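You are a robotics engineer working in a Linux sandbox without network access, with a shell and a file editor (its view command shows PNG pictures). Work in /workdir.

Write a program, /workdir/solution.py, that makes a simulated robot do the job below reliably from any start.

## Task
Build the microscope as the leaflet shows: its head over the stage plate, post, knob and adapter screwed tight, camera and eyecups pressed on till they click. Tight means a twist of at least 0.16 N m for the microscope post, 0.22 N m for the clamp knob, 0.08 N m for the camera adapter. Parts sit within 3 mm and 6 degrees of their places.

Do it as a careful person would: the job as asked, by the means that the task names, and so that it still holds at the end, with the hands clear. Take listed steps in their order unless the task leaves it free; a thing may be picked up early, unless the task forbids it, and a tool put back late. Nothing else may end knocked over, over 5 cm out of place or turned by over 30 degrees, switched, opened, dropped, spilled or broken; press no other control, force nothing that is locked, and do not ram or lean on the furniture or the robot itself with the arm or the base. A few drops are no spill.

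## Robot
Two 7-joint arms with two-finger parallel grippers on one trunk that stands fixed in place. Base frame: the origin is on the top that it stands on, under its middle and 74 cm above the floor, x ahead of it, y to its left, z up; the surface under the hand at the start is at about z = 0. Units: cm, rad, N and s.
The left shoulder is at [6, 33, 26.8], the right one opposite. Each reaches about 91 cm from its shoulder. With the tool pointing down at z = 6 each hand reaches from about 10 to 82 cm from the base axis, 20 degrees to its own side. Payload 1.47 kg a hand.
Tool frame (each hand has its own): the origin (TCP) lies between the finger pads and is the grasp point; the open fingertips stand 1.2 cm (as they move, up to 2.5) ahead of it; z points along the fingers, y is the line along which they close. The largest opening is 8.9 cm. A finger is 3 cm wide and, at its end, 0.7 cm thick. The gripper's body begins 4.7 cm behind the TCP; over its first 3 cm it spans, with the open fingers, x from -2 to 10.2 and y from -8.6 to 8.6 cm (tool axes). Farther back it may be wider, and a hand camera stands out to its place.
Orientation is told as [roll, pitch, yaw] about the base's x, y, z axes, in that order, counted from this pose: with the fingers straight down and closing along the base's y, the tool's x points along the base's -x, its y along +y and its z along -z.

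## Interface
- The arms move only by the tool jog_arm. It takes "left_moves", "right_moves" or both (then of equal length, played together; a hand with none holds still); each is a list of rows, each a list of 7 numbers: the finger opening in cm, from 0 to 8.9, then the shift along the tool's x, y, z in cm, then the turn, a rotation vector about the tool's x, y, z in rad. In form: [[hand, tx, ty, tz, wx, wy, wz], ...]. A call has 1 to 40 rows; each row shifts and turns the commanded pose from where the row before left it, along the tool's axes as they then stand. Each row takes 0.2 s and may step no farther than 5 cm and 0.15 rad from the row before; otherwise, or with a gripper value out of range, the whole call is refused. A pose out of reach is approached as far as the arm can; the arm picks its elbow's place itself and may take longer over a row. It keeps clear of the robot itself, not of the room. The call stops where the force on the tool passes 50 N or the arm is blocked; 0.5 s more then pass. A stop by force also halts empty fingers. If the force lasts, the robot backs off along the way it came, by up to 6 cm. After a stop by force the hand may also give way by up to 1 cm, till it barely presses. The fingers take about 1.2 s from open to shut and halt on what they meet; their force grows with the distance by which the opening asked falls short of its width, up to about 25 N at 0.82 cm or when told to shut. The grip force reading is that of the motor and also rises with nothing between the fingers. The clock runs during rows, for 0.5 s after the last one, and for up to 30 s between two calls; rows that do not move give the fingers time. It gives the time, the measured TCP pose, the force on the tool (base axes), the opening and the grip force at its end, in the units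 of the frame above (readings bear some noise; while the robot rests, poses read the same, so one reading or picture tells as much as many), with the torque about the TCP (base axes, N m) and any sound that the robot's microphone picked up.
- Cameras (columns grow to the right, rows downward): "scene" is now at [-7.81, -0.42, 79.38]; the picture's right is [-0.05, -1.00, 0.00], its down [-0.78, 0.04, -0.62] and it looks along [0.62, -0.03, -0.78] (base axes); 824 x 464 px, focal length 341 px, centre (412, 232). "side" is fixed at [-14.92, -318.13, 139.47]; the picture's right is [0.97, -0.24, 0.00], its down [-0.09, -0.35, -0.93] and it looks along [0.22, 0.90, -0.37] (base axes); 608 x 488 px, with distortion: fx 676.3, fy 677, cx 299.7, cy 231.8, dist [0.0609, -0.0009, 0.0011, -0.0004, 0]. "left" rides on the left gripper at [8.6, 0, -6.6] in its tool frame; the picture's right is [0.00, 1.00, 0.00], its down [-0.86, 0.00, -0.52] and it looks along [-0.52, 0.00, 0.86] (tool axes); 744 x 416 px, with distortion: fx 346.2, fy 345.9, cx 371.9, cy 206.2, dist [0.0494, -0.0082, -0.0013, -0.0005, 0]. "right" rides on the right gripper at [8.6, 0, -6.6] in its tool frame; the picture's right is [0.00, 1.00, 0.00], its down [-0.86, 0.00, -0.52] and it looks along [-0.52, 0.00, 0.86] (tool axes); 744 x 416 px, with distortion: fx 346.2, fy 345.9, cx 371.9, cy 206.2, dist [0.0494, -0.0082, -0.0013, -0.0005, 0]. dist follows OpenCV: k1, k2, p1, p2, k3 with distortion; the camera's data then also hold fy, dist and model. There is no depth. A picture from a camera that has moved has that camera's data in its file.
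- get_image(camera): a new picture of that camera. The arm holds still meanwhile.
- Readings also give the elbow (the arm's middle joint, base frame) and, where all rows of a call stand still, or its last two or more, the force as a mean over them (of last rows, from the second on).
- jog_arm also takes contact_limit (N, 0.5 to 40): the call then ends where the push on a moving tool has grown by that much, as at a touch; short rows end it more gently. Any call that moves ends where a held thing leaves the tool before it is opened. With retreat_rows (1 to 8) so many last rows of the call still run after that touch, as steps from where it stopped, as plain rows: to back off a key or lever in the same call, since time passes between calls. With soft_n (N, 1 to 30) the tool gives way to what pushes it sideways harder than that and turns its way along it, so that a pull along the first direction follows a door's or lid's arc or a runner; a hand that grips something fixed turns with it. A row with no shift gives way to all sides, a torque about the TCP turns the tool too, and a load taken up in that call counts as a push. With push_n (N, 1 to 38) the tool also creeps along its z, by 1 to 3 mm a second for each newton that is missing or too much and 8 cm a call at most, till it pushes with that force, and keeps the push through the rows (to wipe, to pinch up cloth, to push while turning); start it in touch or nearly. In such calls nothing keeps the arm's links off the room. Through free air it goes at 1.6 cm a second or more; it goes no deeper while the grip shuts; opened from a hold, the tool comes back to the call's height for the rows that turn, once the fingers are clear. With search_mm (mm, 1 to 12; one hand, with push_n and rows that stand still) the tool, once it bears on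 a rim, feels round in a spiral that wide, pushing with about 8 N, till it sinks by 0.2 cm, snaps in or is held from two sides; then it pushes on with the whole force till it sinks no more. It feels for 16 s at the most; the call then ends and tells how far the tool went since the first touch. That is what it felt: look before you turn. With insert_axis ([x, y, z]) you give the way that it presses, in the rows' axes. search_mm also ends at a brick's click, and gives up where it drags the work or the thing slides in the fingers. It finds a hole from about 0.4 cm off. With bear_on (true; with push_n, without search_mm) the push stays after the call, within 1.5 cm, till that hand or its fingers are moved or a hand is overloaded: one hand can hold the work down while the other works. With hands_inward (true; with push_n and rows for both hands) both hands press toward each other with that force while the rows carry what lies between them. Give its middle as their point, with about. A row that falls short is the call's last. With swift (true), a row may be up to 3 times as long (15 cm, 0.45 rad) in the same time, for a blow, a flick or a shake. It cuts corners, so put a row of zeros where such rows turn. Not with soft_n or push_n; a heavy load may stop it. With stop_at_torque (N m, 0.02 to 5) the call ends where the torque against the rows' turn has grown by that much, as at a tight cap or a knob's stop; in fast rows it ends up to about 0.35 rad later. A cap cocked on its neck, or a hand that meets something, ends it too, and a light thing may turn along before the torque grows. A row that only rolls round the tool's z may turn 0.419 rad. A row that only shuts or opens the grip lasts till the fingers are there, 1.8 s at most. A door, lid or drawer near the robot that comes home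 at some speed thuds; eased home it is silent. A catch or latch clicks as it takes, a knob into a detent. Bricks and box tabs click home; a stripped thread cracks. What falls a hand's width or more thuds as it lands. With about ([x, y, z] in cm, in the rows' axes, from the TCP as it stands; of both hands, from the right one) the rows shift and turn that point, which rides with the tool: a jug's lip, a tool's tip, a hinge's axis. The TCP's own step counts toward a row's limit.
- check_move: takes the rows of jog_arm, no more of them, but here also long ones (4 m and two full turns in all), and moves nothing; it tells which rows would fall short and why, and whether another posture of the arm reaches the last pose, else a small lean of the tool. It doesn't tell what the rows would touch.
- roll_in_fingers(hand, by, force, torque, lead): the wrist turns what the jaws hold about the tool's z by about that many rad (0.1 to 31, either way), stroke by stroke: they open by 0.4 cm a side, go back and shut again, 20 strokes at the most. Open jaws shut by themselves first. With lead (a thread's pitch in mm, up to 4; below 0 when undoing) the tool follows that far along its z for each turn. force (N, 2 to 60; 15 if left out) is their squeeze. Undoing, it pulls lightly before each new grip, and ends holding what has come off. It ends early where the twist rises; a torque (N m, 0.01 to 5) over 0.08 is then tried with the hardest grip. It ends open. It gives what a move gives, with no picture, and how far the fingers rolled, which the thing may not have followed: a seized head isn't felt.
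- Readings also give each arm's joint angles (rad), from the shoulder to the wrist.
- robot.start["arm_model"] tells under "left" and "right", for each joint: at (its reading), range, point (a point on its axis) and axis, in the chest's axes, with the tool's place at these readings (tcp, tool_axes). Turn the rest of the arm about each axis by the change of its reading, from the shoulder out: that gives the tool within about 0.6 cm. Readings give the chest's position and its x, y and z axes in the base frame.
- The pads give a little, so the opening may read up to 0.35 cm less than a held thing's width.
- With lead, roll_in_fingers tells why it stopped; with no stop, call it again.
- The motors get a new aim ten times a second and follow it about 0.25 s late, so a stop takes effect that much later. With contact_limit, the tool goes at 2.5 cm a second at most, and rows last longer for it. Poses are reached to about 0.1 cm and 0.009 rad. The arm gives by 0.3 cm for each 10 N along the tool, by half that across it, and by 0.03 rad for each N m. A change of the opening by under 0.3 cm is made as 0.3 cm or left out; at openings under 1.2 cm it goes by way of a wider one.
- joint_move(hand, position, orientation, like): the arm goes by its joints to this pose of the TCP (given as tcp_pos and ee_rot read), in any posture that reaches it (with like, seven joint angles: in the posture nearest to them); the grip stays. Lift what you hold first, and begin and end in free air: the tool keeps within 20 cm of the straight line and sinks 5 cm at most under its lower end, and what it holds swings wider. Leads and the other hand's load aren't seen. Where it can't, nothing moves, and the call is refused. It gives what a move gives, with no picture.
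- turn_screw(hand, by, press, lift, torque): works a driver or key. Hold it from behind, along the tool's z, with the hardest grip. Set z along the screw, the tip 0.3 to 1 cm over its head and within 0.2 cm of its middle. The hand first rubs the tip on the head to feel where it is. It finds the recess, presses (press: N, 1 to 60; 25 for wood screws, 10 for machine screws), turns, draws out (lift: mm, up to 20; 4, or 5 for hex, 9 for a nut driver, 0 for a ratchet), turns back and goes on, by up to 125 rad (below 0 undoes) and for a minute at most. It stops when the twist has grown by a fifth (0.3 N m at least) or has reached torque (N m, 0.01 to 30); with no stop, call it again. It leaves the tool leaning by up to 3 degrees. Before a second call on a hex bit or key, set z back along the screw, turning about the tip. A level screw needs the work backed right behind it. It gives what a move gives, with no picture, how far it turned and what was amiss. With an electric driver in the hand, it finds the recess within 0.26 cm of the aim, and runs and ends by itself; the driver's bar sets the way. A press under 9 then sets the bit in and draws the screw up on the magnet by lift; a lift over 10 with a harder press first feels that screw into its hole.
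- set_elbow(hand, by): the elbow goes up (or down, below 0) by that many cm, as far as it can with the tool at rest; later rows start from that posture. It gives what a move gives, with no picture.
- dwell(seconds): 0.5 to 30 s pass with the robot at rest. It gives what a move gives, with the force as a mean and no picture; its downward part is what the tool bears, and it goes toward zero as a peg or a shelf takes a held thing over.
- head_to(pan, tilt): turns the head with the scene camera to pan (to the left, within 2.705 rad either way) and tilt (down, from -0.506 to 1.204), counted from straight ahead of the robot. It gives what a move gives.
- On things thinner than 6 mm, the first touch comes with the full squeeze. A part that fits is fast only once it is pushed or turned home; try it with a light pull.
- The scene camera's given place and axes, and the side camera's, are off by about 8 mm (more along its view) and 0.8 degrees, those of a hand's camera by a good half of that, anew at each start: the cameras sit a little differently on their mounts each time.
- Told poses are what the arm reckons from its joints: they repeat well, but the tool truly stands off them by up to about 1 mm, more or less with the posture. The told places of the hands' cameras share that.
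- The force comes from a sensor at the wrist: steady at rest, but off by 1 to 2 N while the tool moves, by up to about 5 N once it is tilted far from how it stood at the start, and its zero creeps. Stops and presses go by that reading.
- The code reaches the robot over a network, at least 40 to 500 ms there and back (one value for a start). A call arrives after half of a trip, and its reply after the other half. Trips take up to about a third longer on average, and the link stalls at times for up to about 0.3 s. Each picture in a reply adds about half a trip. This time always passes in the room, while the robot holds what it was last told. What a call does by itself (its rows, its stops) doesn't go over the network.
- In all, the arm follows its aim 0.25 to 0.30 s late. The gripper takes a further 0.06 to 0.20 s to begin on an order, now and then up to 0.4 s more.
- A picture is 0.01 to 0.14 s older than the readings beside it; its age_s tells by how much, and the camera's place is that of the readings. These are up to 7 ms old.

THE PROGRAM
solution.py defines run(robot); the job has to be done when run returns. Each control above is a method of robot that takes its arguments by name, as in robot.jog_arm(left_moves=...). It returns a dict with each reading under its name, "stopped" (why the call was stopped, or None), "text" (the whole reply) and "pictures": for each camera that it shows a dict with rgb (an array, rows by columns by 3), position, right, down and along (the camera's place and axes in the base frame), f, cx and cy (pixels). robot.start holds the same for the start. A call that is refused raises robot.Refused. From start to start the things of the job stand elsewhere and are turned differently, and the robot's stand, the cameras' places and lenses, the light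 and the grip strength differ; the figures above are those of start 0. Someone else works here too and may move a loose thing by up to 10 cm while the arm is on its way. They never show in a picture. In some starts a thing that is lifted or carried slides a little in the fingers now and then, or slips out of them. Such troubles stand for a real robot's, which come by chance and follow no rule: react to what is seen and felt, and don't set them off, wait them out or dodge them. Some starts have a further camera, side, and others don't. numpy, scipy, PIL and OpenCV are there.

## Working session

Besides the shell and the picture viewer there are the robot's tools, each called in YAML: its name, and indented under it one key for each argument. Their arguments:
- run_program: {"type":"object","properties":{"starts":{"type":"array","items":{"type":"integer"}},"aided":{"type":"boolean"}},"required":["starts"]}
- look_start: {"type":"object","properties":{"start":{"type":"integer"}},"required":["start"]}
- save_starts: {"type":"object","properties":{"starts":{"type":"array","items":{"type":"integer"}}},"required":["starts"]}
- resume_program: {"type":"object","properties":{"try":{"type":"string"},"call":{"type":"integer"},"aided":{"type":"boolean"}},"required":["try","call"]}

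Start 0 reads:
t: 0.0
left_tcp_pos: [41.97, 19.44, 28.87]
left_ee_rot: [0.0, 0.0, 0.0]
left_wrist_force: [0.0, 0.0, 0.0]
left_wrist_torque: [0.0, 0.0, 0.0]
left_grip_width: 8.88
left_gripper_force: 0.1
left_joint angles: [0.672, -0.332, -0.272, 2.189, -0.091, 1.274, -2.7]
left_elbow: [3.18, 37.11, 56.21]
right_tcp_pos: [37.25, -12.08, 32.17]
right_ee_rot: [0.0, 0.0, 0.0]
right_wrist_force: [0.0, 0.0, 0.0]
right_wrist_torque: [0.0, 0.0, 0.0]
right_grip_width: 8.88
right_gripper_force: 0.1
right_joint angles: [1.101, -0.389, -0.421, 2.119, -0.159, 1.384, -2.402]
right_elbow: [4.91, -39.89, 55.69]
chest position: [-0.01, -0.01, 26.81]
chest axes: [[1.0, -0.0002, 0.0], [0.0002, 1.0, 0.0], [0.0, 0.0, 1.0]]
head pan, tilt: [-0.052, 0.901]
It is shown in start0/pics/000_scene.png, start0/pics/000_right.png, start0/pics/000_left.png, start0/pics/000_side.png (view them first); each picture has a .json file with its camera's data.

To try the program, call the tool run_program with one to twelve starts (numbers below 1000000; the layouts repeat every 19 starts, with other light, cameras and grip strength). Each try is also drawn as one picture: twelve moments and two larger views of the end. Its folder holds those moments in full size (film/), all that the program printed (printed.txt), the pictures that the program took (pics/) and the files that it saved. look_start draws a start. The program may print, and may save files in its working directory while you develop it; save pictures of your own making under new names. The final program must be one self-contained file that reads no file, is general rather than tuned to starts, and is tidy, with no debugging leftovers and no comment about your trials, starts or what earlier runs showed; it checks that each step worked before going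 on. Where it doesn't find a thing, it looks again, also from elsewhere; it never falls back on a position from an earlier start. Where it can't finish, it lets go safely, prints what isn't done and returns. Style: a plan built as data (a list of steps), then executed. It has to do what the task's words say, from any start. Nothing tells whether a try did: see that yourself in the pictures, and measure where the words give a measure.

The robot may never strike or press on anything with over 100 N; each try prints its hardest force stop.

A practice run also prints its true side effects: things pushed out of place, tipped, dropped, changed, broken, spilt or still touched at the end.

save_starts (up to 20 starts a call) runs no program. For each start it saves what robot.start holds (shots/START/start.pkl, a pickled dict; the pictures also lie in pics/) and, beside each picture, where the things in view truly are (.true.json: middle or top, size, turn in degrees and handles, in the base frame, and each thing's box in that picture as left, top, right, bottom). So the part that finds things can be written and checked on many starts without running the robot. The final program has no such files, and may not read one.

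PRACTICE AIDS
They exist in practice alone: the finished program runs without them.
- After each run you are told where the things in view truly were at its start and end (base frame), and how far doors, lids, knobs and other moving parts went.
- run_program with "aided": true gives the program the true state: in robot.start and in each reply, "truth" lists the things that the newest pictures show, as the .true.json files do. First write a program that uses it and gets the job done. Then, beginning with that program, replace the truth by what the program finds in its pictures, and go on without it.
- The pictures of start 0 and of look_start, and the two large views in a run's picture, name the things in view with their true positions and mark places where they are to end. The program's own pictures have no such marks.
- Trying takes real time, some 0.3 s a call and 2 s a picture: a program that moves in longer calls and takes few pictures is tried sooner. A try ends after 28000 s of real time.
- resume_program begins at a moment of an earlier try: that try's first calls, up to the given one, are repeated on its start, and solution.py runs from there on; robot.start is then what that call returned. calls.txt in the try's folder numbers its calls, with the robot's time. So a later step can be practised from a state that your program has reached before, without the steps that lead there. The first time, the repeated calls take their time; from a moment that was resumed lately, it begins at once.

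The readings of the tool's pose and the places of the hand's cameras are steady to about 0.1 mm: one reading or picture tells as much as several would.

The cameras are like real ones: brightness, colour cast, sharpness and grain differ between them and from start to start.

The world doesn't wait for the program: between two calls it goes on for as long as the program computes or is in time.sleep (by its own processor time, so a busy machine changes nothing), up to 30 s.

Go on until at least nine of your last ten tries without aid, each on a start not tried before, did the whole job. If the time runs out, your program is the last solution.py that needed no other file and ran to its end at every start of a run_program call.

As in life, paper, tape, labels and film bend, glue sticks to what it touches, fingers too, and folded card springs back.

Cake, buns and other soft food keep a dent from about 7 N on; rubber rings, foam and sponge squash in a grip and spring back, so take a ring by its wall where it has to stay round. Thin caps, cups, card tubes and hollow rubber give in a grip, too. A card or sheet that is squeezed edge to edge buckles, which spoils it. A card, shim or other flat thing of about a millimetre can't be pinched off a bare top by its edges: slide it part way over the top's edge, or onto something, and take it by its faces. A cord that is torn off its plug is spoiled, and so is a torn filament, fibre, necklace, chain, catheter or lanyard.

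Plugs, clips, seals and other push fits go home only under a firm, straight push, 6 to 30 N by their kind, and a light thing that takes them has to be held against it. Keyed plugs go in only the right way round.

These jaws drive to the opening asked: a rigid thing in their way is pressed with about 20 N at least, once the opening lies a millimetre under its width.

```bash
cd /workdir; ls -laR . | head -50; for f in start0/pics/*.json; do echo $f; cat $f; echo; done; nproc; free -g; python3 -c "import cv2, scipy, numpy; print(cv2.__version__, scipy.__version__, numpy.__version__)"; pip list 2>/dev/null
```

```text
.:
total 16
drwxr-xr-x  4 agent agent 4096 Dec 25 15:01 .
drwxr-xr-x 22 root  root  4096 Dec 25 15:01 ..
drwxr-xr-x  2 agent agent 4096 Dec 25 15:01 pics
drwxr-xr-x  3 agent agent 4096 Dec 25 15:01 start0

./pics:
total 8
drwxr-xr-x 2 agent agent 4096 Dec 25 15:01 .
drwxr-xr-x 4 agent agent 4096 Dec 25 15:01 ..

./start0:
total 12
drwxr-xr-x 3 agent agent 4096 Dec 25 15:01 .
drwxr-xr-x 4 agent agent 4096 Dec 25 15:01 ..
drwxr-xr-x 2 agent agent 4096 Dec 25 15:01 pics

./start0/pics:
total 1900
drwxr-xr-x 2 agent agent   4096 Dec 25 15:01 .
drwxr-xr-x 3 agent agent   4096 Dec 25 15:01 ..
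-rw-r--r-- 1 agent agent    270 Jan  1  1970 000_left.json
-rw-r--r-- 1 agent agent 453811 Jan  1  1970 000_left.png
-rw-r--r-- 1 agent agent    273 Jan  1  1970 000_right.json
-rw-r--r-- 1 agent agent 460676 Jan  1  1970 000_right.png
-rw-r--r-- 1 agent agent    194 Jan  1  1970 000_scene.json
-rw-r--r-- 1 agent agent 521450 Jan  1  1970 000_scene.png
-rw-r--r-- 1 agent agent    276 Jan  1  1970 000_side.json
-rw-r--r-- 1 agent agent 478070 Jan  1  1970 000_side.png
start0/pics/000_left.json
{"position": [33.37, 19.5, 35.56], "right": [0.0005, 1.0, 0.0012], "down": [0.8556, -0.001, 0.5176], "along": [0.5176, 0.0007, -0.8556], "f": 346.2, "cx": 371.9, "cy": 206.2, "fy": 345.9, "dist": [0.0494, -0.0082, -0.0013, -0.0005, 0], "model": "radial", "age_s": 0.044}
start0/pics/000_right.json
{"position": [28.48, -12.11, 38.76], "right": [0.0006, 1.0, 0.0013], "down": [0.8557, -0.0012, 0.5176], "along": [0.5176, 0.0008, -0.8557], "f": 346.2, "cx": 371.9, "cy": 206.2, "fy": 345.9, "dist": [0.0494, -0.0082, -0.0013, -0.0005, 0], "model": "radial", "age_s": 0.033}
start0/pics/000_scene.json
{"position": [-7.81, -0.42, 79.38], "right": [-0.0523, -0.9986, 0.0], "down": [-0.7826, 0.041, -0.6211], "along": [0.6203, -0.0325, -0.7837], "f": 341.1, "cx": 412.0, "cy": 232.0, "age_s": 0.03}
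start0/pics/000_side.json
{"position": [-14.92, -318.13, 139.47], "right": [0.9709, -0.2396, 0.0], "down": [-0.0876, -0.355, -0.9308], "along": [0.223, 0.9037, -0.3656], "f": 676.3, "cx": 299.7, "cy": 231.8, "fy": 677.0, "dist": [0.0609, -0.0009, 0.0011, -0.0004, 0], "model": "radial", "age_s": 0.076}
2
               total        used        free      shared  buff/cache   available
Mem:               3           0           3           0           0           3
Swap:              0           0           0
4.12.0 1.16.1 2.3.5
```

View /workdir/start0/pics/000_scene.png

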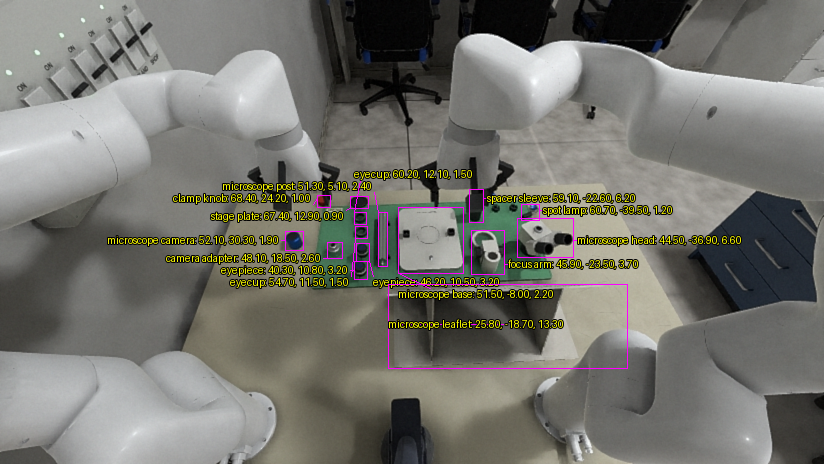

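View /workdir/start0/pics/000_right.png

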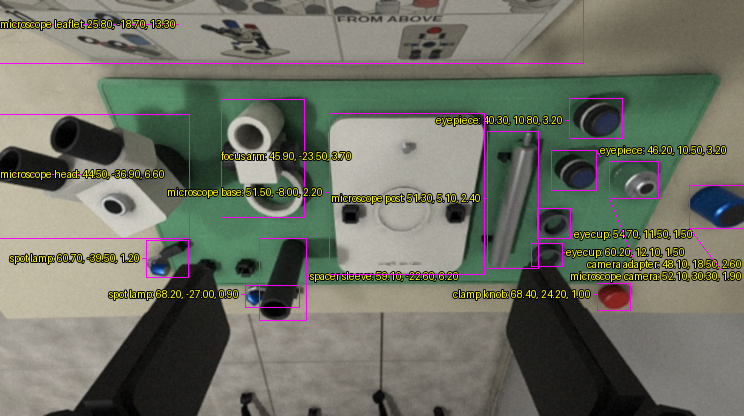

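View /workdir/start0/pics/000_left.png

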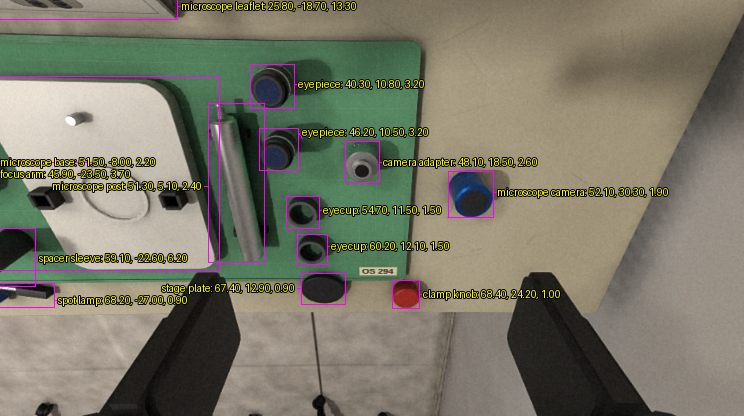

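View /workdir/start0/pics/000_side.png

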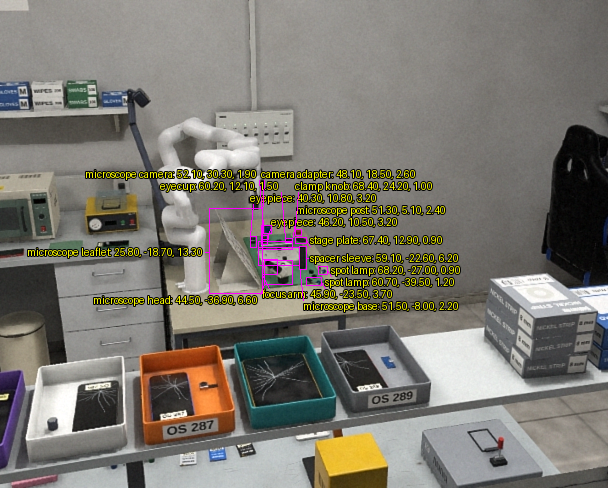

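save_starts:
  starts: [0,1,2,3,4,5,6,7,8,9,10,11,12,13,14,15,16,17,18]

```text
shots/0: start.pkl, pics/000_scene.true.json, pics/000_right.true.json, pics/000_left.true.json, pics/000_side.true.json
shots/1: start.pkl, pics/000_scene.true.json, pics/000_right.true.json, pics/000_left.true.json, pics/000_side.true.json
shots/2: start.pkl, pics/000_scene.true.json, pics/000_right.true.json, pics/000_left.true.json, pics/000_side.true.json
shots/3: start.pkl, pics/000_scene.true.json, pics/000_right.true.json, pics/000_left.true.json, pics/000_side.true.json
shots/4: start.pkl, pics/000_scene.true.json, pics/000_right.true.json, pics/000_left.true.json, pics/000_side.true.json
shots/5: start.pkl, pics/000_scene.true.json, pics/000_right.true.json, pics/000_left.true.json, pics/000_side.true.json
shots/6: start.pkl, pics/000_scene.true.json, pics/000_right.true.json, pics/000_left.true.json, pics/000_side.true.json
shots/7: start.pkl, pics/000_scene.true.json, pics/000_right.true.json, pics/000_left.true.json, pics/000_side.true.json
shots/8: start.pkl, pics/000_scene.true.json, pics/000_right.true.json, pics/000_left.true.json, pics/000_side.true.json
shots/9: start.pkl, pics/000_scene.true.json, pics/000_right.true.json, pics/000_left.true.json, pics/000_side.true.json
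shots/10: start.pkl, pics/000_scene.true.json, pics/000_right.true.json, pics/000_left.true.json, pics/000_side.true.json
shots/11: start.pkl, pics/000_scene.true.json, pics/000_right.true.json, pics/000_left.true.json, pics/000_side.true.json
shots/12: start.pkl, pics/000_scene.true.json, pics/000_right.true.json, pics/000_left.true.json, pics/000_side.true.json
shots/13: start.pkl, pics/000_scene.true.json, pics/000_right.true.json, pics/000_left.true.json, pics/000_side.true.json
shots/14: start.pkl, pics/000_scene.true.json, pics/000_right.true.json, pics/000_left.true.json, pics/000_side.true.json
shots/15: start.pkl, pics/000_scene.true.json, pics/000_right.true.json, pics/000_left.true.json, pics/000_side.true.json
shots/16: start.pkl, pics/000_scene.true.json, pics/000_right.true.json, pics/000_left.true.json, pics/000_side.true.json
shots/17: start.pkl, pics/000_scene.true.json, pics/000_right.true.json, pics/000_left.true.json, pics/000_side.true.json
shots/18: start.pkl, pics/000_scene.true.json, pics/000_right.true.json, pics/000_left.true.json, pics/000_side.true.json
```

```bash
cd /workdir; ls shots/0 shots/0/pics; cat shots/0/pics/000_scene.true.json; echo; python3 -c "
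import pickle
d=pickle.load(open('shots/0/start.pkl','rb'))
for k,v in d.items():
    if k=='pictures': print(k,{c:list(p.keys()) for c,p in v.items()})
    else: print(k,':',v)
"
```

```text
shots/0:
pics
start.pkl

shots/0/pics:
000_left.json
000_left.png
000_left.true.json
000_right.json
000_right.png
000_right.true.json
000_scene.json
000_scene.png
000_scene.true.json
000_side.json
000_side.png
000_side.true.json
{"time_s": 0.0, "things": [{"name": "stage plate", "centre": [67.4, 12.9, 0.9], "size": [5.8, 5.8, 0.8], "yaw": -157.0, "tilt": 10, "foot_top_z": [-0.2, 1.9], "box": [350, 196, 368, 208]}, {"name": "spot lamp", "centre": [68.2, -27.0, 0.9], "size": [3.8, 1.8, 7.6], "yaw": -13.0, "tilt": 90, "foot_top_z": [-0.3, 2.0]}, {"name": "spot lamp", "centre": [60.7, -39.5, 1.2], "size": [3.8, 1.8, 7.6], "yaw": 28.0, "tilt": 97, "foot_top_z": [-0.1, 2.6], "box": [521, 204, 539, 220]}, {"name": "spacer sleeve", "centre": [59.1, -22.6, 6.2], "size": [3.4, 3.2, 11.0], "yaw": -30.0, "tilt": 0, "foot_top_z": [0.7, 11.7], "box": [469, 189, 483, 222]}, {"name": "focus arm", "centre": [45.9, -23.5, 3.7], "size": [7.4, 13.6, 6.0], "yaw": 90.0, "tilt": 0, "foot_top_z": [0.7, 6.7], "box": [471, 230, 504, 274]}, {"name": "microscope head", "centre": [44.5, -36.9, 6.6], "size": [9.6, 11.2, 11.8], "yaw": -65.0, "tilt": 0, "foot_top_z": [0.7, 12.5], "box": [517, 218, 573, 257]}, {"name": "eyepiece", "centre": [40.3, 10.8, 3.2], "size": [3.1, 3.1, 5.0], "yaw": -22.0, "tilt": 0, "foot_top_z": [0.7, 5.7], "box": [354, 261, 367, 279]}, {"name": "eyepiece", "centre": [46.2, 10.5, 3.2], "size": [3.1, 3.1, 5.0], "yaw": 128.0, "tilt": 0, "foot_top_z": [0.7, 5.7], "box": [356, 243, 369, 261]}, {"name": "microscope post", "centre": [51.3, 5.1, 2.4], "size": [2.5, 2.5, 18.1], "yaw": 90.0, "tilt":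 90, "foot_top_z": [1.0, 3.9], "box": [378, 212, 387, 266]}, {"name": "clamp knob", "centre": [68.4, 24.2, 1.0], "size": [3.6, 3.6, 1.9], "yaw": 25.0, "tilt": 0, "foot_top_z": [0.0, 1.9], "box": [317, 195, 330, 207]}, {"name": "eyecup", "centre": [54.7, 11.5, 1.5], "size": [3.5, 3.3, 1.5], "yaw": 90.0, "tilt": 0, "foot_top_z": [0.7, 2.2], "box": [355, 226, 367, 238]}, {"name": "eyecup", "centre": [60.2, 12.1, 1.5], "size": [3.5, 3.3, 1.5], "yaw": 13.0, "tilt": 0, "foot_top_z": [0.7, 2.2], "box": [354, 212, 366, 224]}, {"name": "camera adapter", "centre": [48.1, 18.5, 2.6], "size": [3.4, 3.4, 3.8], "yaw": -3.0, "tilt": 0, "foot_top_z": [0.7, 4.5], "box": [327, 242, 342, 258]}, {"name": "microscope camera", "centre": [52.1, 30.3, 1.9], "size": [4.0, 4.0, 3.8], "yaw": 86.0, "tilt": 0, "foot_top_z": [0.0, 3.8], "box": [285, 231, 303, 250]}, {"name": "microscope leaflet", "centre": [25.8, -18.7, 13.3], "size": [42.0, 19.3, 26.5], "yaw": 90.0, "tilt": 0, "foot_top_z": [0.0, 26.5], "box": [388, 284, 627, 368]}, {"name": "microscope base", "centre": [51.5, -8.0, 2.2], "size": [17.0, 22.0, 3.0], "yaw": 90.0, "tilt": 0, "foot_top_z": [0.7, 3.7], "box": [398, 207, 463, 273]}]}
stopped : None
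text : t: 0.0
left_tcp_pos: [41.97, 19.44, 28.87]
left_ee_rot: [0.0, 0.0, 0.0]
left_wrist_force: [0.0, 0.0, 0.0]
left_wrist_torque: [0.0, 0.0, 0.0]
left_grip_width: 8.88
left_gripper_force: 0.1
left_joint angles: [0.672, -0.332, -0.272, 2.189, -0.091, 1.274, -2.7]
left_elbow: [3.18, 37.11, 56.21]
right_tcp_pos: [37.25, -12.08, 32.17]
right_ee_rot: [0.0, 0.0, 0.0]
right_wrist_force: [0.0, 0.0, 0.0]
right_wrist_torque: [0.0, 0.0, 0.0]
right_grip_width: 8.88
right_gripper_force: 0.1
right_joint angles: [1.101, -0.389, -0.421, 2.119, -0.159, 1.384, -2.402]
right_elbow: [4.91, -39.89, 55.69]
chest position: [-0.01, -0.01, 26.81]
chest axes: [[1.0, -0.0002, 0.0], [0.0002, 1.0, 0.0], [0.0, 0.0, 1.0]]
head pan, tilt: [-0.052, 0.901]
t : 0.0
left_tcp_pos : [41.97, 19.44, 28.87]
left_ee_rot : [0.0, 0.0, 0.0]
left_wrist_force : [0.0, 0.0, 0.0]
left_wrist_torque : [0.0, 0.0, 0.0]
left_grip_width : 8.88
left_gripper_force : 0.1
left_joint angles : [0.672, -0.332, -0.272, 2.189, -0.091, 1.274, -2.7]
left_elbow : [3.18, 37.11, 56.21]
right_tcp_pos : [37.25, -12.08, 32.17]
right_ee_rot : [0.0, 0.0, 0.0]
right_wrist_force : [0.0, 0.0, 0.0]
right_wrist_torque : [0.0, 0.0, 0.0]
right_grip_width : 8.88
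right_gripper_force : 0.1
right_joint angles : [1.101, -0.389, -0.421, 2.119, -0.159, 1.384, -2.402]
right_elbow : [4.91, -39.89, 55.69]
chest position : [-0.01, -0.01, 26.81]
chest axes : [[1.0, -0.0002, 0.0], [0.0002, 1.0, 0.0], [0.0, 0.0, 1.0]]
head pan, tilt : [-0.052, 0.901]
pictures {'scene': ['position', 'right', 'down', 'along', 'f', 'cx', 'cy', 'age_s', 'rgb'], 'right': ['position', 'right', 'down', 'along', 'f', 'cx', 'cy', 'fy', 'dist', 'model', 'age_s', 'rgb'], 'left': ['position', 'right', 'down', 'along', 'f', 'cx', 'cy', 'fy', 'dist', 'model', 'age_s', 'rgb'], 'side': ['position', 'right', 'down', 'along', 'f', 'cx', 'cy', 'fy', 'dist', 'model', 'age_s', 'rgb']}
arm_model : {'left': {'at': [0.67282, -0.33161, -0.2714, 2.18829, -0.09128, 1.27444, -2.69985], 'range': [[-3.05433, 3.05433], [-2.02458, 2.05949], [-3.05433, 3.05433], [-0.05236, 3.15905], [-3.05433, 3.05433], [-1.65806, 3.10669], [-3.05433, 3.05433]], 'point': [[6.0, 33.0, 0.0], [6.0, 33.0, 0.0], [-1.46, 38.94, 27.71], [3.16, 37.06, 29.35], [35.1, 22.72, 26.74], [35.1, 22.72, 26.74], [41.98, 19.47, 17.04]], 'axis': [[0.0, 0.0, -1.0], [0.6232, 0.7821, 0.0], [0.2546, -0.2028, -0.9455], [0.4021, 0.9114, -0.0873], [-0.8645, 0.4093, 0.2918], [0.428, 0.9038, 0.0], [-0.0002, 0.0001, 1.0]], 'slides': [False, False, False, False, False, False, False], 'tcp': [41.98, 19.46, 2.06], 'tool_axes': [[-1.0, 0.0006, -0.0002], [0.0006, 1.0, -0.0001], [0.0002, -0.0001, -1.0]]}, 'right': {'at': [1.10113, -0.38834, -0.4201, 2.11848, -0.15795, 1.38317, -2.40227], 'range': [[-3.05433, 3.05433], [-2.02458, 2.05949], [-3.05433, 3.05433], [-0.05236, 3.15905], [-3.05433, 3.05433], [-1.65806, 3.10669], [-3.05433, 3.05433]], 'point': [[6.0, -33.0, 0.0], [6.0, -33.0, 0.0], [0.98, -42.89, 27.12], [4.9, -39.91, 28.94], [31.65,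 -17.19, 30.06], [31.65, -17.19, 30.06], [37.26, -12.07, 20.35]], 'axis': [[0.0, 0.0, 1.0], [-0.8917, 0.4526, 0.0], [-0.1714, -0.3377, 0.9255], [-0.6433, 0.7498, 0.1545], [0.7262, 0.6616, -0.1868], [-0.6734, 0.7392, -0.0001], [-0.0001, -0.0003, -1.0]], 'slides': [False, False, False, False, False, False, False], 'tcp': [37.26, -12.08, 5.37], 'tool_axes': [[-1.0, 0.0005, 0.0001], [0.0005, 1.0, -0.0003], [-0.0001, -0.0003, -1.0]]}}
```

```bash
cd /workdir; cat > tools.py <<'EOF'
import json, glob, pickle, numpy as np, cv2
from PIL import Image
def truth(s):
    out=[]
    for f in sorted(glob.glob(f'shots/{s}/pics/*.true.json')):
        for t in json.load(open(f))['things']:
            k=(t['name'],tuple(t['centre']))
            if k not in [(o['name'],tuple(o['centre'])) for o in out]: out.append(t)
    return out
def montage(ims, cols, out, scale=1):
    h=max(i.shape[0] for i in ims); w=max(i.shape[1] for i in ims)
    rows=(len(ims)+cols-1)//cols
    M=np.zeros((rows*h,cols*w,3),np.uint8)
    for k,i in enumerate(ims):
        if i.ndim==2: i=np.dstack([i]*3)
        M[(k//cols)*h:(k//cols)*h+i.shape[0],(k%cols)*w:(k%cols)*w+i.shape[1]]=i
    if scale!=1: M=cv2.resize(M,None,fx=scale,fy=scale,interpolation=cv2.INTER_AREA if scale<1 else cv2.INTER_CUBIC)
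    Image.fromarray(M).save(out)
def load(s): return pickle.load(open(f'shots/{s}/start.pkl','rb'))
EOF
python3 -c "
from tools import *
for s in range(19):
    d=load(s)
    print('---',s,d['left_tcp_pos'],d['right_tcp_pos'],d['head pan, tilt'],d['chest position'])
    print('; '.join(f\"{t['name'].replace('microscope ','')} {t['centre']} y{t['yaw']:.0f}\"+(f\" t{t['tilt']}\" if t['tilt'] else '') for t in sorted(truth(s),key=lambda t:t['name'])))
montage([load(s)['pictures']['scene']['rgb'][130:400,150:700] for s in range(12)],3,'pics/m1.png')
montage([load(s)['pictures']['scene']['rgb'][130:400,150:700] for s in range(12,19)],3,'pics/m2.png')
"
```

```text
--- 0 [41.97, 19.44, 28.87] [37.25, -12.08, 32.17] [-0.052, 0.901] [-0.01, -0.01, 26.81]
camera adapter [48.1, 18.5, 2.6] y-3; clamp knob [68.4, 24.2, 1.0] y25; eyecup [54.7, 11.5, 1.5] y90; eyecup [60.2, 12.1, 1.5] y13; eyepiece [40.3, 10.8, 3.2] y-22; eyepiece [46.2, 10.5, 3.2] y128; focus arm [45.9, -23.5, 3.7] y90; base [51.5, -8.0, 2.2] y90; camera [52.1, 30.3, 1.9] y86; head [44.5, -36.9, 6.6] y-65; leaflet [25.8, -18.7, 13.3] y90; post [51.3, 5.1, 2.4] y90 t90; spacer sleeve [59.1, -22.6, 6.2] y-30; spot lamp [68.2, -27.0, 0.9] y-13 t90; spot lamp [60.7, -39.5, 1.2] y28 t97; stage plate [67.4, 12.9, 0.9] y-157 t10
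--- 1 [39.77, 47.2, 35.46] [50.82, 1.01, 28.91] [0.22, 0.935] [0.01, -0.0, 26.79]
camera adapter [60.7, 45.4, 2.3] y-131 t16; clamp knob [50.2, 52.4, 1.0] y-83; eyecup [54.7, 31.5, 1.5] y90; eyecup [62.2, 32.2, 1.5] y-11; eyepiece [41.5, 31.5, 3.2] y90; eyepiece [48.0, 31.5, 3.2] y90; focus arm [45.9, -3.5, 3.7] y90; base [51.5, 12.0, 2.2] y90; camera [69.7, 23.0, 1.9] y-49; head [43.9, -17.3, 6.6] y76; post [51.3, 25.2, 2.4] y90 t90; spacer sleeve [60.3, -2.1, 6.2] y-84; spot lamp [70.0, -15.4, 0.8] y-66 t88; spot lamp [56.5, -11.7, 1.5] y-142 t88; stage plate [42.6, 41.4, 1.1] y-178; work tray [51.5, 12.0, 1.1] y90
--- 2 [45.8, 45.07, 31.78] [51.03, -3.24, 25.0] [0.087, 0.911] [-0.01, -0.01, 26.8]
camera adapter [59.6, 28.2, 2.6] y67; clamp knob [42.2, 37.4, 1.0] y-158; eyecup [54.7, 21.5, 1.5] y90; eyecup [62.5, 21.0, 1.5] y121; eyepiece [41.5, 21.5, 3.2] y90; eyepiece [48.0, 21.5, 3.2] y90; focus arm [45.9, -13.5, 3.7] y90; base [51.5, 2.0, 2.2] y90; camera [43.3, 27.9, 2.6] y-70; head [44.0, -25.3, 6.6] y-17; post [51.3, 15.2, 2.4] y90 t90; spacer sleeve [61.5, -13.5, 6.2] y90; spot lamp [68.2, -22.1, 0.8] y145 t88; spot lamp [66.4, -12.6, 1.4] y153 t100; stage plate [63.6, 40.8, 0.4] y-37; work tray [51.5, 2.0, 1.1] y90
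--- 3 [34.24, 31.13, 34.12] [39.0, -3.28, 33.39] [0.105, 0.934] [0.01, 0.02, 26.79]
camera adapter [47.0, 38.3, 1.9] y-86; clamp knob [70.4, 19.9, 1.0] y26; eyecup [53.3, 21.5, 1.5] y86; eyecup [61.5, 21.5, 1.5] y90; eyepiece [41.5, 21.5, 3.2] y90; eyepiece [48.0, 21.5, 3.2] y90; focus arm [45.9, -13.5, 3.7] y90; base [51.5, 2.0, 2.2] y90; camera [70.3, -2.3, 1.9] y-92; head [41.7, -26.6, 6.6] y4; leaflet [21.1, -6.8, 13.3] y88; post [51.3, 15.1, 2.4] y90 t90; spacer sleeve [61.2, -14.5, 6.2] y48; spot lamp [54.2, -29.8, 1.6] y82 t96; spot lamp [70.1, -20.8, 0.8] y1 t88; stage plate [29.9, 30.9, 0.4] y142
--- 4 [39.12, 24.74, 32.57] [37.87, -9.98, 31.59] [0.113, 0.908] [-0.02, 0.0, 26.8]
camera adapter [68.8, 13.1, 1.9] y-106; clamp knob [67.1, 22.1, 1.4] y10 t15; eyecup [54.7, 21.5, 1.5] y90; eyecup [61.5, 21.5, 1.5] y90; eyepiece [41.5, 21.5, 3.2] y90; eyepiece [48.0, 21.5, 3.2] y90; focus arm [45.9, -13.5, 3.7] y90; base [51.5, 2.0, 2.2] y90; camera [53.1, 35.4, 2.3] y-84 t14; head [45.2, -24.2, 6.6] y90; leaflet [20.7, 3.4, 13.3] y82; post [51.3, 15.2, 2.4] y90 t90; spacer sleeve [60.6, -13.8, 6.2] y102; spot lamp [56.4, -23.5, 1.5] y-53 t88; spot lamp [65.9, -3.7, 1.5] y-39 t88; stage plate [45.2, 32.5, 1.1] y130
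--- 5 [34.69, 18.19, 33.14] [37.55, -57.6, 31.18] [-0.162, 0.934] [-0.0, 0.0, 26.8]
camera adapter [68.8, -7.0, 1.9] y100; clamp knob [51.5, 31.1, 1.0] y-125; eyecup [54.7, 11.5, 1.5] y90; eyecup [61.5, 11.5, 1.5] y90; eyepiece [39.7, 12.3, 3.2] y140; eyepiece [48.0, 11.5, 3.2] y90; focus arm [45.9, -23.5, 3.7] y90; base [51.5, -8.0, 2.2] y90; camera [60.1, 25.0, 2.4] y-21 t16; head [39.1, -37.5, 6.6] y-87; leaflet [23.2, 0.3, 13.3] y89; post [51.2, 5.2, 2.4] y90 t90; spacer sleeve [57.8, -22.1, 6.2] y-29; spot lamp [62.9, -23.4, 1.5] y15 t88; spot lamp [67.0, -29.8, 1.2] y105 t96; stage plate [39.9, 20.4, 1.1] y-103
--- 6 [32.95, 32.55, 35.68] [49.89, -1.57, 30.61] [0.094, 0.895] [-0.0, -0.0, 26.8]
camera adapter [69.7, 24.8, 1.9] y149; clamp knob [65.4, 38.6, 1.0] y-1; eyecup [54.5, 22.8, 1.5] y-133; eyecup [61.5, 21.5, 1.5] y90; eyepiece [41.5, 21.5, 3.2] y90; eyepiece [48.0, 21.5, 3.2] y90; focus arm [45.9, -13.5, 3.7] y90; base [51.5, 2.0, 2.2] y90; camera [53.0, 33.2, 2.6] y-1; head [50.4, -25.9, 6.6] y-18; post [51.2, 15.2, 2.4] y90 t90; spacer sleeve [61.5, -13.5, 6.2] y90; spot lamp [65.3, -16.3, 1.5] y-21 t88; spot lamp [66.6, 3.8, 1.3] y-59 t79; stage plate [36.4, 35.7, 0.8] y-66 t8; work tray [51.5, 2.0, 1.1] y90
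--- 7 [40.8, 34.43, 26.66] [38.57, -6.82, 29.26] [0.094, 0.941] [0.01, 0.01, 26.79]
camera adapter [69.4, 14.4, 1.9] y167; clamp knob [57.2, 35.0, 1.4] y-129 t16; eyecup [54.7, 21.5, 1.5] y90; eyecup [63.0, 20.5, 1.5] y-145; eyepiece [41.5, 21.5, 3.2] y90; eyepiece [48.0, 21.5, 3.2] y90; focus arm [45.9, -13.5, 3.7] y90; base [51.5, 2.0, 2.2] y90; camera [67.5, 33.2, 2.3] y-13 t13; head [41.2, -27.4, 6.6] y158; leaflet [21.0, -2.6, 13.3] y93; post [51.3, 15.2, 2.4] y90 t90; spacer sleeve [62.7, -10.9, 6.2] y-153; spot lamp [63.4, -21.3, 1.5] y102 t90; spot lamp [69.4, -1.5, 0.8] y-135 t88; stage plate [47.3, 37.9, 0.4] y-98
--- 8 [36.24, 14.98, 34.57] [36.84, -13.34, 33.64] [-0.384, 0.876] [0.0, -0.0, 26.8]
camera adapter [65.9, -9.4, 2.6] y90; clamp knob [44.4, 25.7, 1.3] y175 t12; eyecup [54.7, 11.5, 1.5] y90; eyecup [61.5, 11.5, 1.5] y90; eyepiece [42.7, 10.2, 3.2] y-34; eyepiece [48.0, 11.5, 3.2] y90; focus arm [45.9, -23.5, 3.7] y90; base [51.5, -8.0, 2.2] y90; camera [65.9, 20.9, 2.6] y25; head [42.5, -39.9, 6.6] y5; leaflet [21.3, -6.0, 13.3] y93; post [51.3, 5.1, 2.4] y90 t90; spacer sleeve [58.3, -21.7, 6.2] y92; spot lamp [59.9, -34.3, 1.5] y-35 t88; spot lamp [70.0, -37.5, 0.8] y152 t88; stage plate [52.1, 19.9, 1.1] y-20
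--- 9 [37.44, 27.21, 31.85] [38.9, -5.19, 31.9] [0.084, 0.939] [0.02, -0.0, 26.82]
camera adapter [54.6, 40.2, 1.9] y163; clamp knob [64.9, 7.5, 1.0] y138; eyecup [49.7, 21.5, 1.5] y90; eyecup [56.5, 21.5, 1.5] y90; eyepiece [36.5, 21.5, 3.2] y90; eyepiece [42.7, 20.2, 3.2] y-42; focus arm [40.9, -13.5, 3.7] y90; base [46.5, 2.0, 2.2] y90; camera [37.3, 26.9, 2.6] y17; head [40.2, -24.2, 6.6] y90; leaflet [19.6, -5.6, 13.3] y89; post [46.2, 15.2, 2.4] y90 t90; spacer sleeve [56.3, -15.8, 6.2] y87; spot lamp [62.3, -3.3, 1.2] y87 t95; spot lamp [62.2, -24.5, 1.3] y-37 t85; stage plate [33.1, 35.9, 0.8] y-29 t9
--- 10 [43.96, 30.58, 25.35] [45.5, -8.55, 24.96] [-0.065, 0.953] [0.01, 0.0, 26.78]
camera adapter [68.8, 3.1, 1.9] y107; clamp knob [68.3, 11.0, 1.0] y-57; eyecup [54.7, 21.5, 1.5] y90; eyecup [61.5, 21.5, 1.5] y90; eyepiece [41.5, 21.5, 3.2] y90; eyepiece [48.0, 21.5, 3.2] y90; focus arm [45.9, -13.5, 3.7] y90; base [51.5, 2.0, 2.2] y90; camera [52.3, 34.9, 2.4] y-150 t18; head [43.5, -25.0, 6.6] y-168; post [51.3, 15.1, 2.4] y90 t90; spacer sleeve [58.7, -11.9, 6.2] y-166; spot lamp [57.4, -28.9, 1.4] y161 t85; spot lamp [67.3, -30.4, 1.2] y64 t100; stage plate [35.6, 31.1, 0.9] y-60 t10; work tray [51.5, 2.0, 1.1] y90
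--- 11 [40.09, 36.43, 33.11] [38.78, -6.09, 27.52] [0.0, 0.942] [-0.01, -0.01, 26.8]
camera adapter [66.9, 12.1, 2.4] y-60 t22; clamp knob [61.3, 34.7, 1.5] y13 t18; eyecup [54.7, 21.5, 1.5] y90; eyecup [60.5, 20.1, 1.5] y-88; eyepiece [41.5, 21.5, 3.2] y90; eyepiece [48.0, 21.5, 3.2] y90; focus arm [45.9, -13.5, 3.7] y90; base [51.5, 2.0, 2.2] y90; camera [50.0, 35.6, 2.3] y-63 t13; head [45.5, -25.4, 6.6] y174; leaflet [19.9, -3.5, 13.3] y79; post [51.3, 15.1, 2.4] y90 t90; spacer sleeve [57.8, -11.1, 6.2] y-18; spot lamp [66.2, -12.0, 1.3] y-138 t85; spot lamp [67.5, -16.1, 1.4] y-159 t90; stage plate [32.5, 24.2, 0.4] y-92
--- 12 [50.71, 37.89, 28.08] [38.66, -6.7, 29.42] [-0.143, 0.929] [0.01, 0.0, 26.79]
camera adapter [37.8, 22.9, 2.6] y51; clamp knob [55.2, 23.5, 1.7] y73; eyecup [54.7, 16.5, 1.5] y90; eyecup [61.5, 16.5, 1.5] y90; eyepiece [41.5, 16.5, 3.2] y90; eyepiece [48.0, 16.5, 3.2] y90; focus arm [45.9, -18.5, 3.7] y90; base [51.5, -3.0, 2.2] y90; camera [69.9, 22.7, 1.9] y-156; head [39.2, -32.5, 6.6] y151; leaflet [20.1, -0.4, 13.3] y80; post [51.2, 10.2, 2.4] y90 t90; spacer sleeve [57.8, -16.8, 6.2] y-39; spot lamp [53.1, -29.0, 1.5] y-57 t88; spot lamp [67.5, -32.6, 1.4] y-123 t88; stage plate [50.8, 30.8, 0.8] y73 t9
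--- 13 [38.78, 25.2, 32.75] [38.14, -8.89, 35.39] [-0.061, 0.932] [-0.01, 0.0, 26.8]
camera adapter [68.9, 16.0, 1.9] y-141; clamp knob [50.8, 28.7, 1.0] y145; eyecup [54.7, 11.5, 1.5] y90; eyecup [61.5, 11.5, 1.5] y90; eyepiece [42.4, 11.9, 3.2] y35; eyepiece [48.0, 11.5, 3.2] y90; focus arm [45.9, -23.5, 3.7] y90; base [51.5, -8.0, 2.2] y90; camera [61.0, 23.8, 2.6] y111; head [47.1, -36.5, 6.6] y90; leaflet [22.0, -1.2, 13.3] y92; post [51.3, 5.2, 2.4] y90 t90; spacer sleeve [57.7, -23.8, 6.2] y-125; spot lamp [57.6, -34.5, 1.5] y-174 t88; spot lamp [67.6, -6.9, 0.8] y144 t88; stage plate [37.9, 24.4, 1.0] y114 t13
--- 14 [34.34, 31.0, 35.6] [39.03, -2.94, 29.79] [0.061, 0.925] [0.01, -0.0, 26.8]
camera adapter [54.3, 40.8, 1.9] y-60; clamp knob [68.3, 20.3, 1.0] y106; eyecup [54.4, 20.1, 1.5] y-172; eyecup [61.5, 21.5, 1.5] y90; eyepiece [41.5, 21.5, 3.2] y90; eyepiece [48.0, 21.5, 3.2] y90; focus arm [45.9, -13.5, 3.7] y90; base [51.5, 2.0, 2.2] y90; camera [68.6, 29.5, 1.9] y-161; head [47.1, -30.3, 6.6] y37; leaflet [20.3, 2.7, 13.3] y79; post [51.3, 15.1, 2.4] y90 t90; spacer sleeve [59.2, -11.5, 6.2] y-170; spot lamp [37.4, -26.2, 1.5] y141 t88; spot lamp [71.2, 7.8, 0.9] y133 t90; stage plate [39.4, 33.7, 1.1] y-28
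--- 15 [34.6, 30.71, 35.61] [46.19, -2.76, 31.34] [0.206, 1.007] [-0.02, 0.02, 26.78]
camera adapter [61.9, 27.2, 2.4] y-56 t22; clamp knob [38.7, 36.7, 1.0] y136; eyecup [49.7, 21.5, 1.5] y90; eyecup [56.5, 21.5, 1.5] y90; eyepiece [36.5, 21.5, 3.2] y90; eyepiece [43.0, 21.5, 3.2] y90; focus arm [40.9, -13.5, 3.7] y90; base [46.5, 2.0, 2.2] y90; camera [64.1, 17.6, 1.9] y-9; head [40.2, -24.2, 6.6] y90; post [46.3, 15.2, 2.4] y90 t90; spacer sleeve [52.0, -13.5, 6.2] y-1; spot lamp [65.4, -6.8, 0.8] y-157 t88; spot lamp [28.3, -25.5, 0.8] y-26 t88; stage plate [24.8, 35.3, 0.4] y-130; work tray [46.5, 2.0, 1.1] y90
--- 16 [40.76, 38.1, 25.61] [46.28, 0.33, 31.03] [-0.003, 0.946] [-0.0, 0.0, 26.81]
camera adapter [70.1, 22.1, 1.9] y-15; clamp knob [60.3, 40.2, 1.0] y92; eyecup [54.7, 21.5, 1.5] y90; eyecup [63.2, 22.0, 1.5] y59; eyepiece [39.6, 20.9, 3.2] y82; eyepiece [48.0, 21.5, 3.2] y90; focus arm [45.9, -13.5, 3.7] y90; base [51.5, 2.0, 2.2] y90; camera [49.3, 38.8, 1.9] y-163; head [41.6, -25.5, 6.6] y-175; post [51.3, 15.1, 2.4] y90 t90; spacer sleeve [61.5, -13.5, 6.2] y90; spot lamp [70.5, -6.2, 0.8] y166 t88; spot lamp [66.1, 9.0, 1.5] y137 t105; stage plate [32.0, 29.9, 0.4] y-40; work tray [51.5, 2.0, 1.1] y90
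--- 17 [35.22, 17.2, 35.36] [44.39, -13.16, 26.85] [-0.255, 0.911] [-0.0, -0.01, 26.81]
camera adapter [54.9, 21.8, 2.6] y-84; clamp knob [69.9, -7.6, 1.0] y166; eyecup [54.0, 10.9, 1.5] y99; eyecup [61.5, 11.5, 1.5] y90; eyepiece [41.5, 11.5, 3.2] y90; eyepiece [48.0, 11.5, 3.2] y90; focus arm [45.9, -23.5, 3.7] y90; base [51.5, -8.0, 2.2] y90; camera [64.5, 19.9, 2.6] y-22; head [39.8, -39.7, 6.6] y52; post [51.3, 5.2, 2.4] y90 t90; spacer sleeve [55.8, -23.5, 6.2] y1; spot lamp [69.4, -26.7, 1.1] y94 t94; spot lamp [59.1, -31.8, 1.5] y175 t88; stage plate [48.2, 22.7, 1.1] y168; work tray [51.5, -8.0, 1.1] y90
--- 18 [38.36, 25.91, 32.44] [38.17, -8.74, 34.47] [-0.215, 0.951] [-0.01, -0.01, 26.79]
camera adapter [56.6, 30.0, 1.9] y168; clamp knob [60.4, 19.1, 1.7] y143; eyecup [54.7, 11.5, 1.5] y90; eyecup [61.5, 11.5, 1.5] y90; eyepiece [41.5, 11.5, 3.2] y90; eyepiece [48.0, 11.5, 3.2] y90; focus arm [45.9, -23.5, 3.7] y90; base [51.5, -8.0, 2.2] y90; camera [70.3, 15.1, 1.9] y120; head [43.1, -37.8, 6.6] y-20; leaflet [22.7, -13.1, 13.3] y91; post [51.2, 5.2, 2.4] y90 t90; spacer sleeve [58.2, -22.6, 6.2] y88; spot lamp [71.1, -17.8, 0.8] y92 t90; spot lamp [69.7, -2.1, 0.8] y-56 t88; stage plate [40.2, 19.9, 1.1] y106
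```

View /workdir/pics/m1.png

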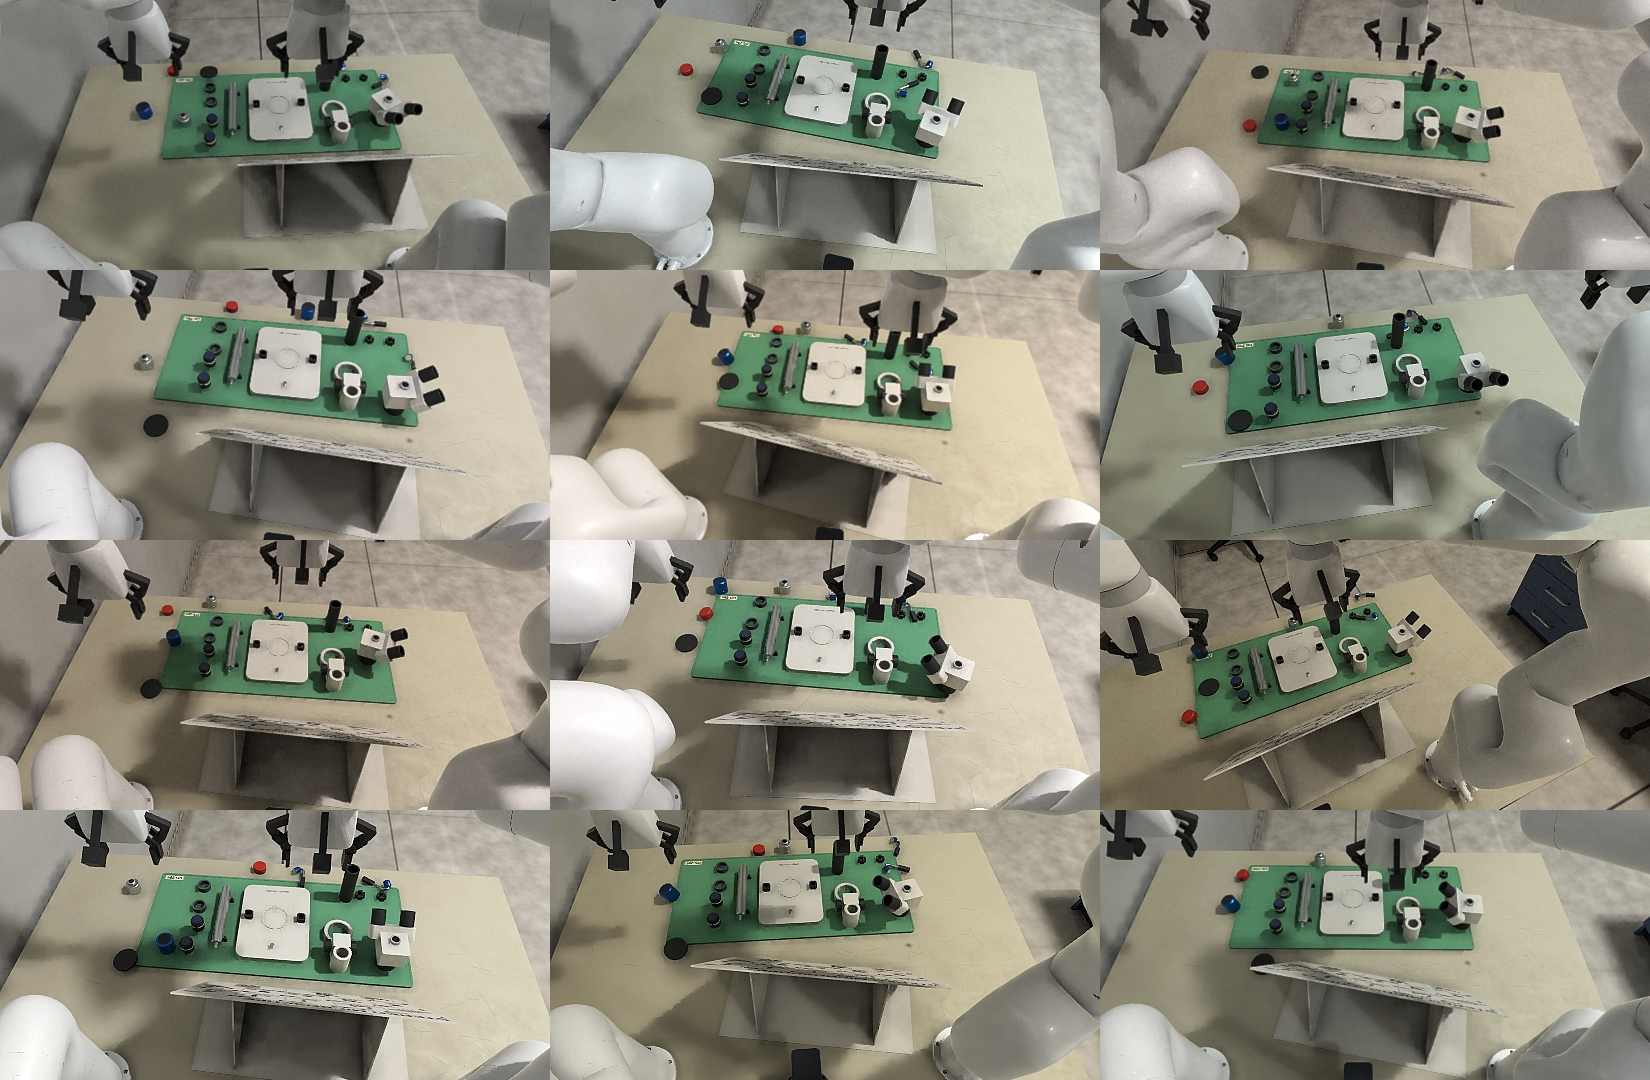

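```bash
cd /workdir; mkdir -p dev; cat > dev/lib0.py <<'EOF'
import numpy as np, cv2, math, json, pickle
from scipy.spatial.transform import Rotation as Rot
R0=np.diag([-1.,1.,-1.])
def rpy(r,p,y): return Rot.from_euler('xyz',[r,p,y]).as_matrix()@R0
def rv(v): return Rot.from_rotvec(v).as_matrix()
class Bot:
    def __init__(s,robot):
        s.r=robot; s.last=robot.start; s.grip={h:min(8.9,robot.start[h+'_grip_width']) for h in('left','right')}
    def pos(s,h): return np.array(s.last[h+'_tcp_pos'],float)
    def rot(s,h): return rpy(*s.last[h+'_ee_rot'])
    def rows(s,h,way,grip=None,step=4.5,turn=0.14):
        p,R=s.pos(h),s.rot(h); g=s.grip[h] if grip is None else grip; out=[]
        for q,Q in way:
            q=np.array(q,float); Q=R if Q is None else Q
            w=Rot.from_matrix(R.T@Q).as_rotvec()
            n=max(1,int(math.ceil(max(np.linalg.norm(q-p)/step,np.linalg.norm(w)/turn))))
            d=(q-p)/n
            for i in range(n):
                out.append([g,*map(float,R.T@d),*map(float,w/n)]); R=R@rv(w/n)
            p=q
        return out
    def jog(s,h,rows,**k):
        for i in range(0,len(rows),40):
            s.last=s.r.jog_arm(**{h+'_moves':rows[i:i+40]},**k)
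            s.grip[h]=rows[i:i+40][-1][0]
            if s.last['stopped']: print('STOP',s.last['stopped']); break
        return s.last
    def go(s,h,*way,grip=None,step=4.5,turn=0.14,**k):
        s.jog(h,s.rows(h,way,grip,step,turn),**k)
        q,Q=way[-1]
        print(h,'t',s.last['t'],'at',s.pos(h),s.last[h+'_ee_rot'],'err',np.round(s.pos(h)-q,2),'F',s.last[h+'_wrist_force'],'w',s.last[h+'_grip_width'],'q',s.last[h+'_joint angles'],'pics',list(s.last.get('pictures',{})))
        return s.last
    def pic(s,c):
        return s.r.get_image(camera=c)
EOF
cat dev/lib0.py > solution.py; cat >> solution.py <<'EOF'
def run(robot):
    b=Bot(robot); h='right'
    print([a for a in dir(robot) if not a.startswith('_')])
    b.go(h,([50,-18,36],rpy(0,0,-1.5)),([48,-18,34],rpy(0,0,-np.pi)))
    print(b.last['text'])
    r=b.pic(h); print(r.keys()); print(r['text']); print(r.get('truth'))
    T=lambda a: rv([0,a,0])@rpy(0,0,-np.pi)
    b.go(h,([46,-18,27],T(0.5)))
    b.pic(h)
    for y in (-28,-18,-8):
        b.go(h,([40,y,26],T(0.6)))
        b.pic(h)
    for y in (-8,-18,-28):
        b.go(h,([41,y,19],T(0.5)))
        b.pic(h)
EOF
```

```text
(no output)
```

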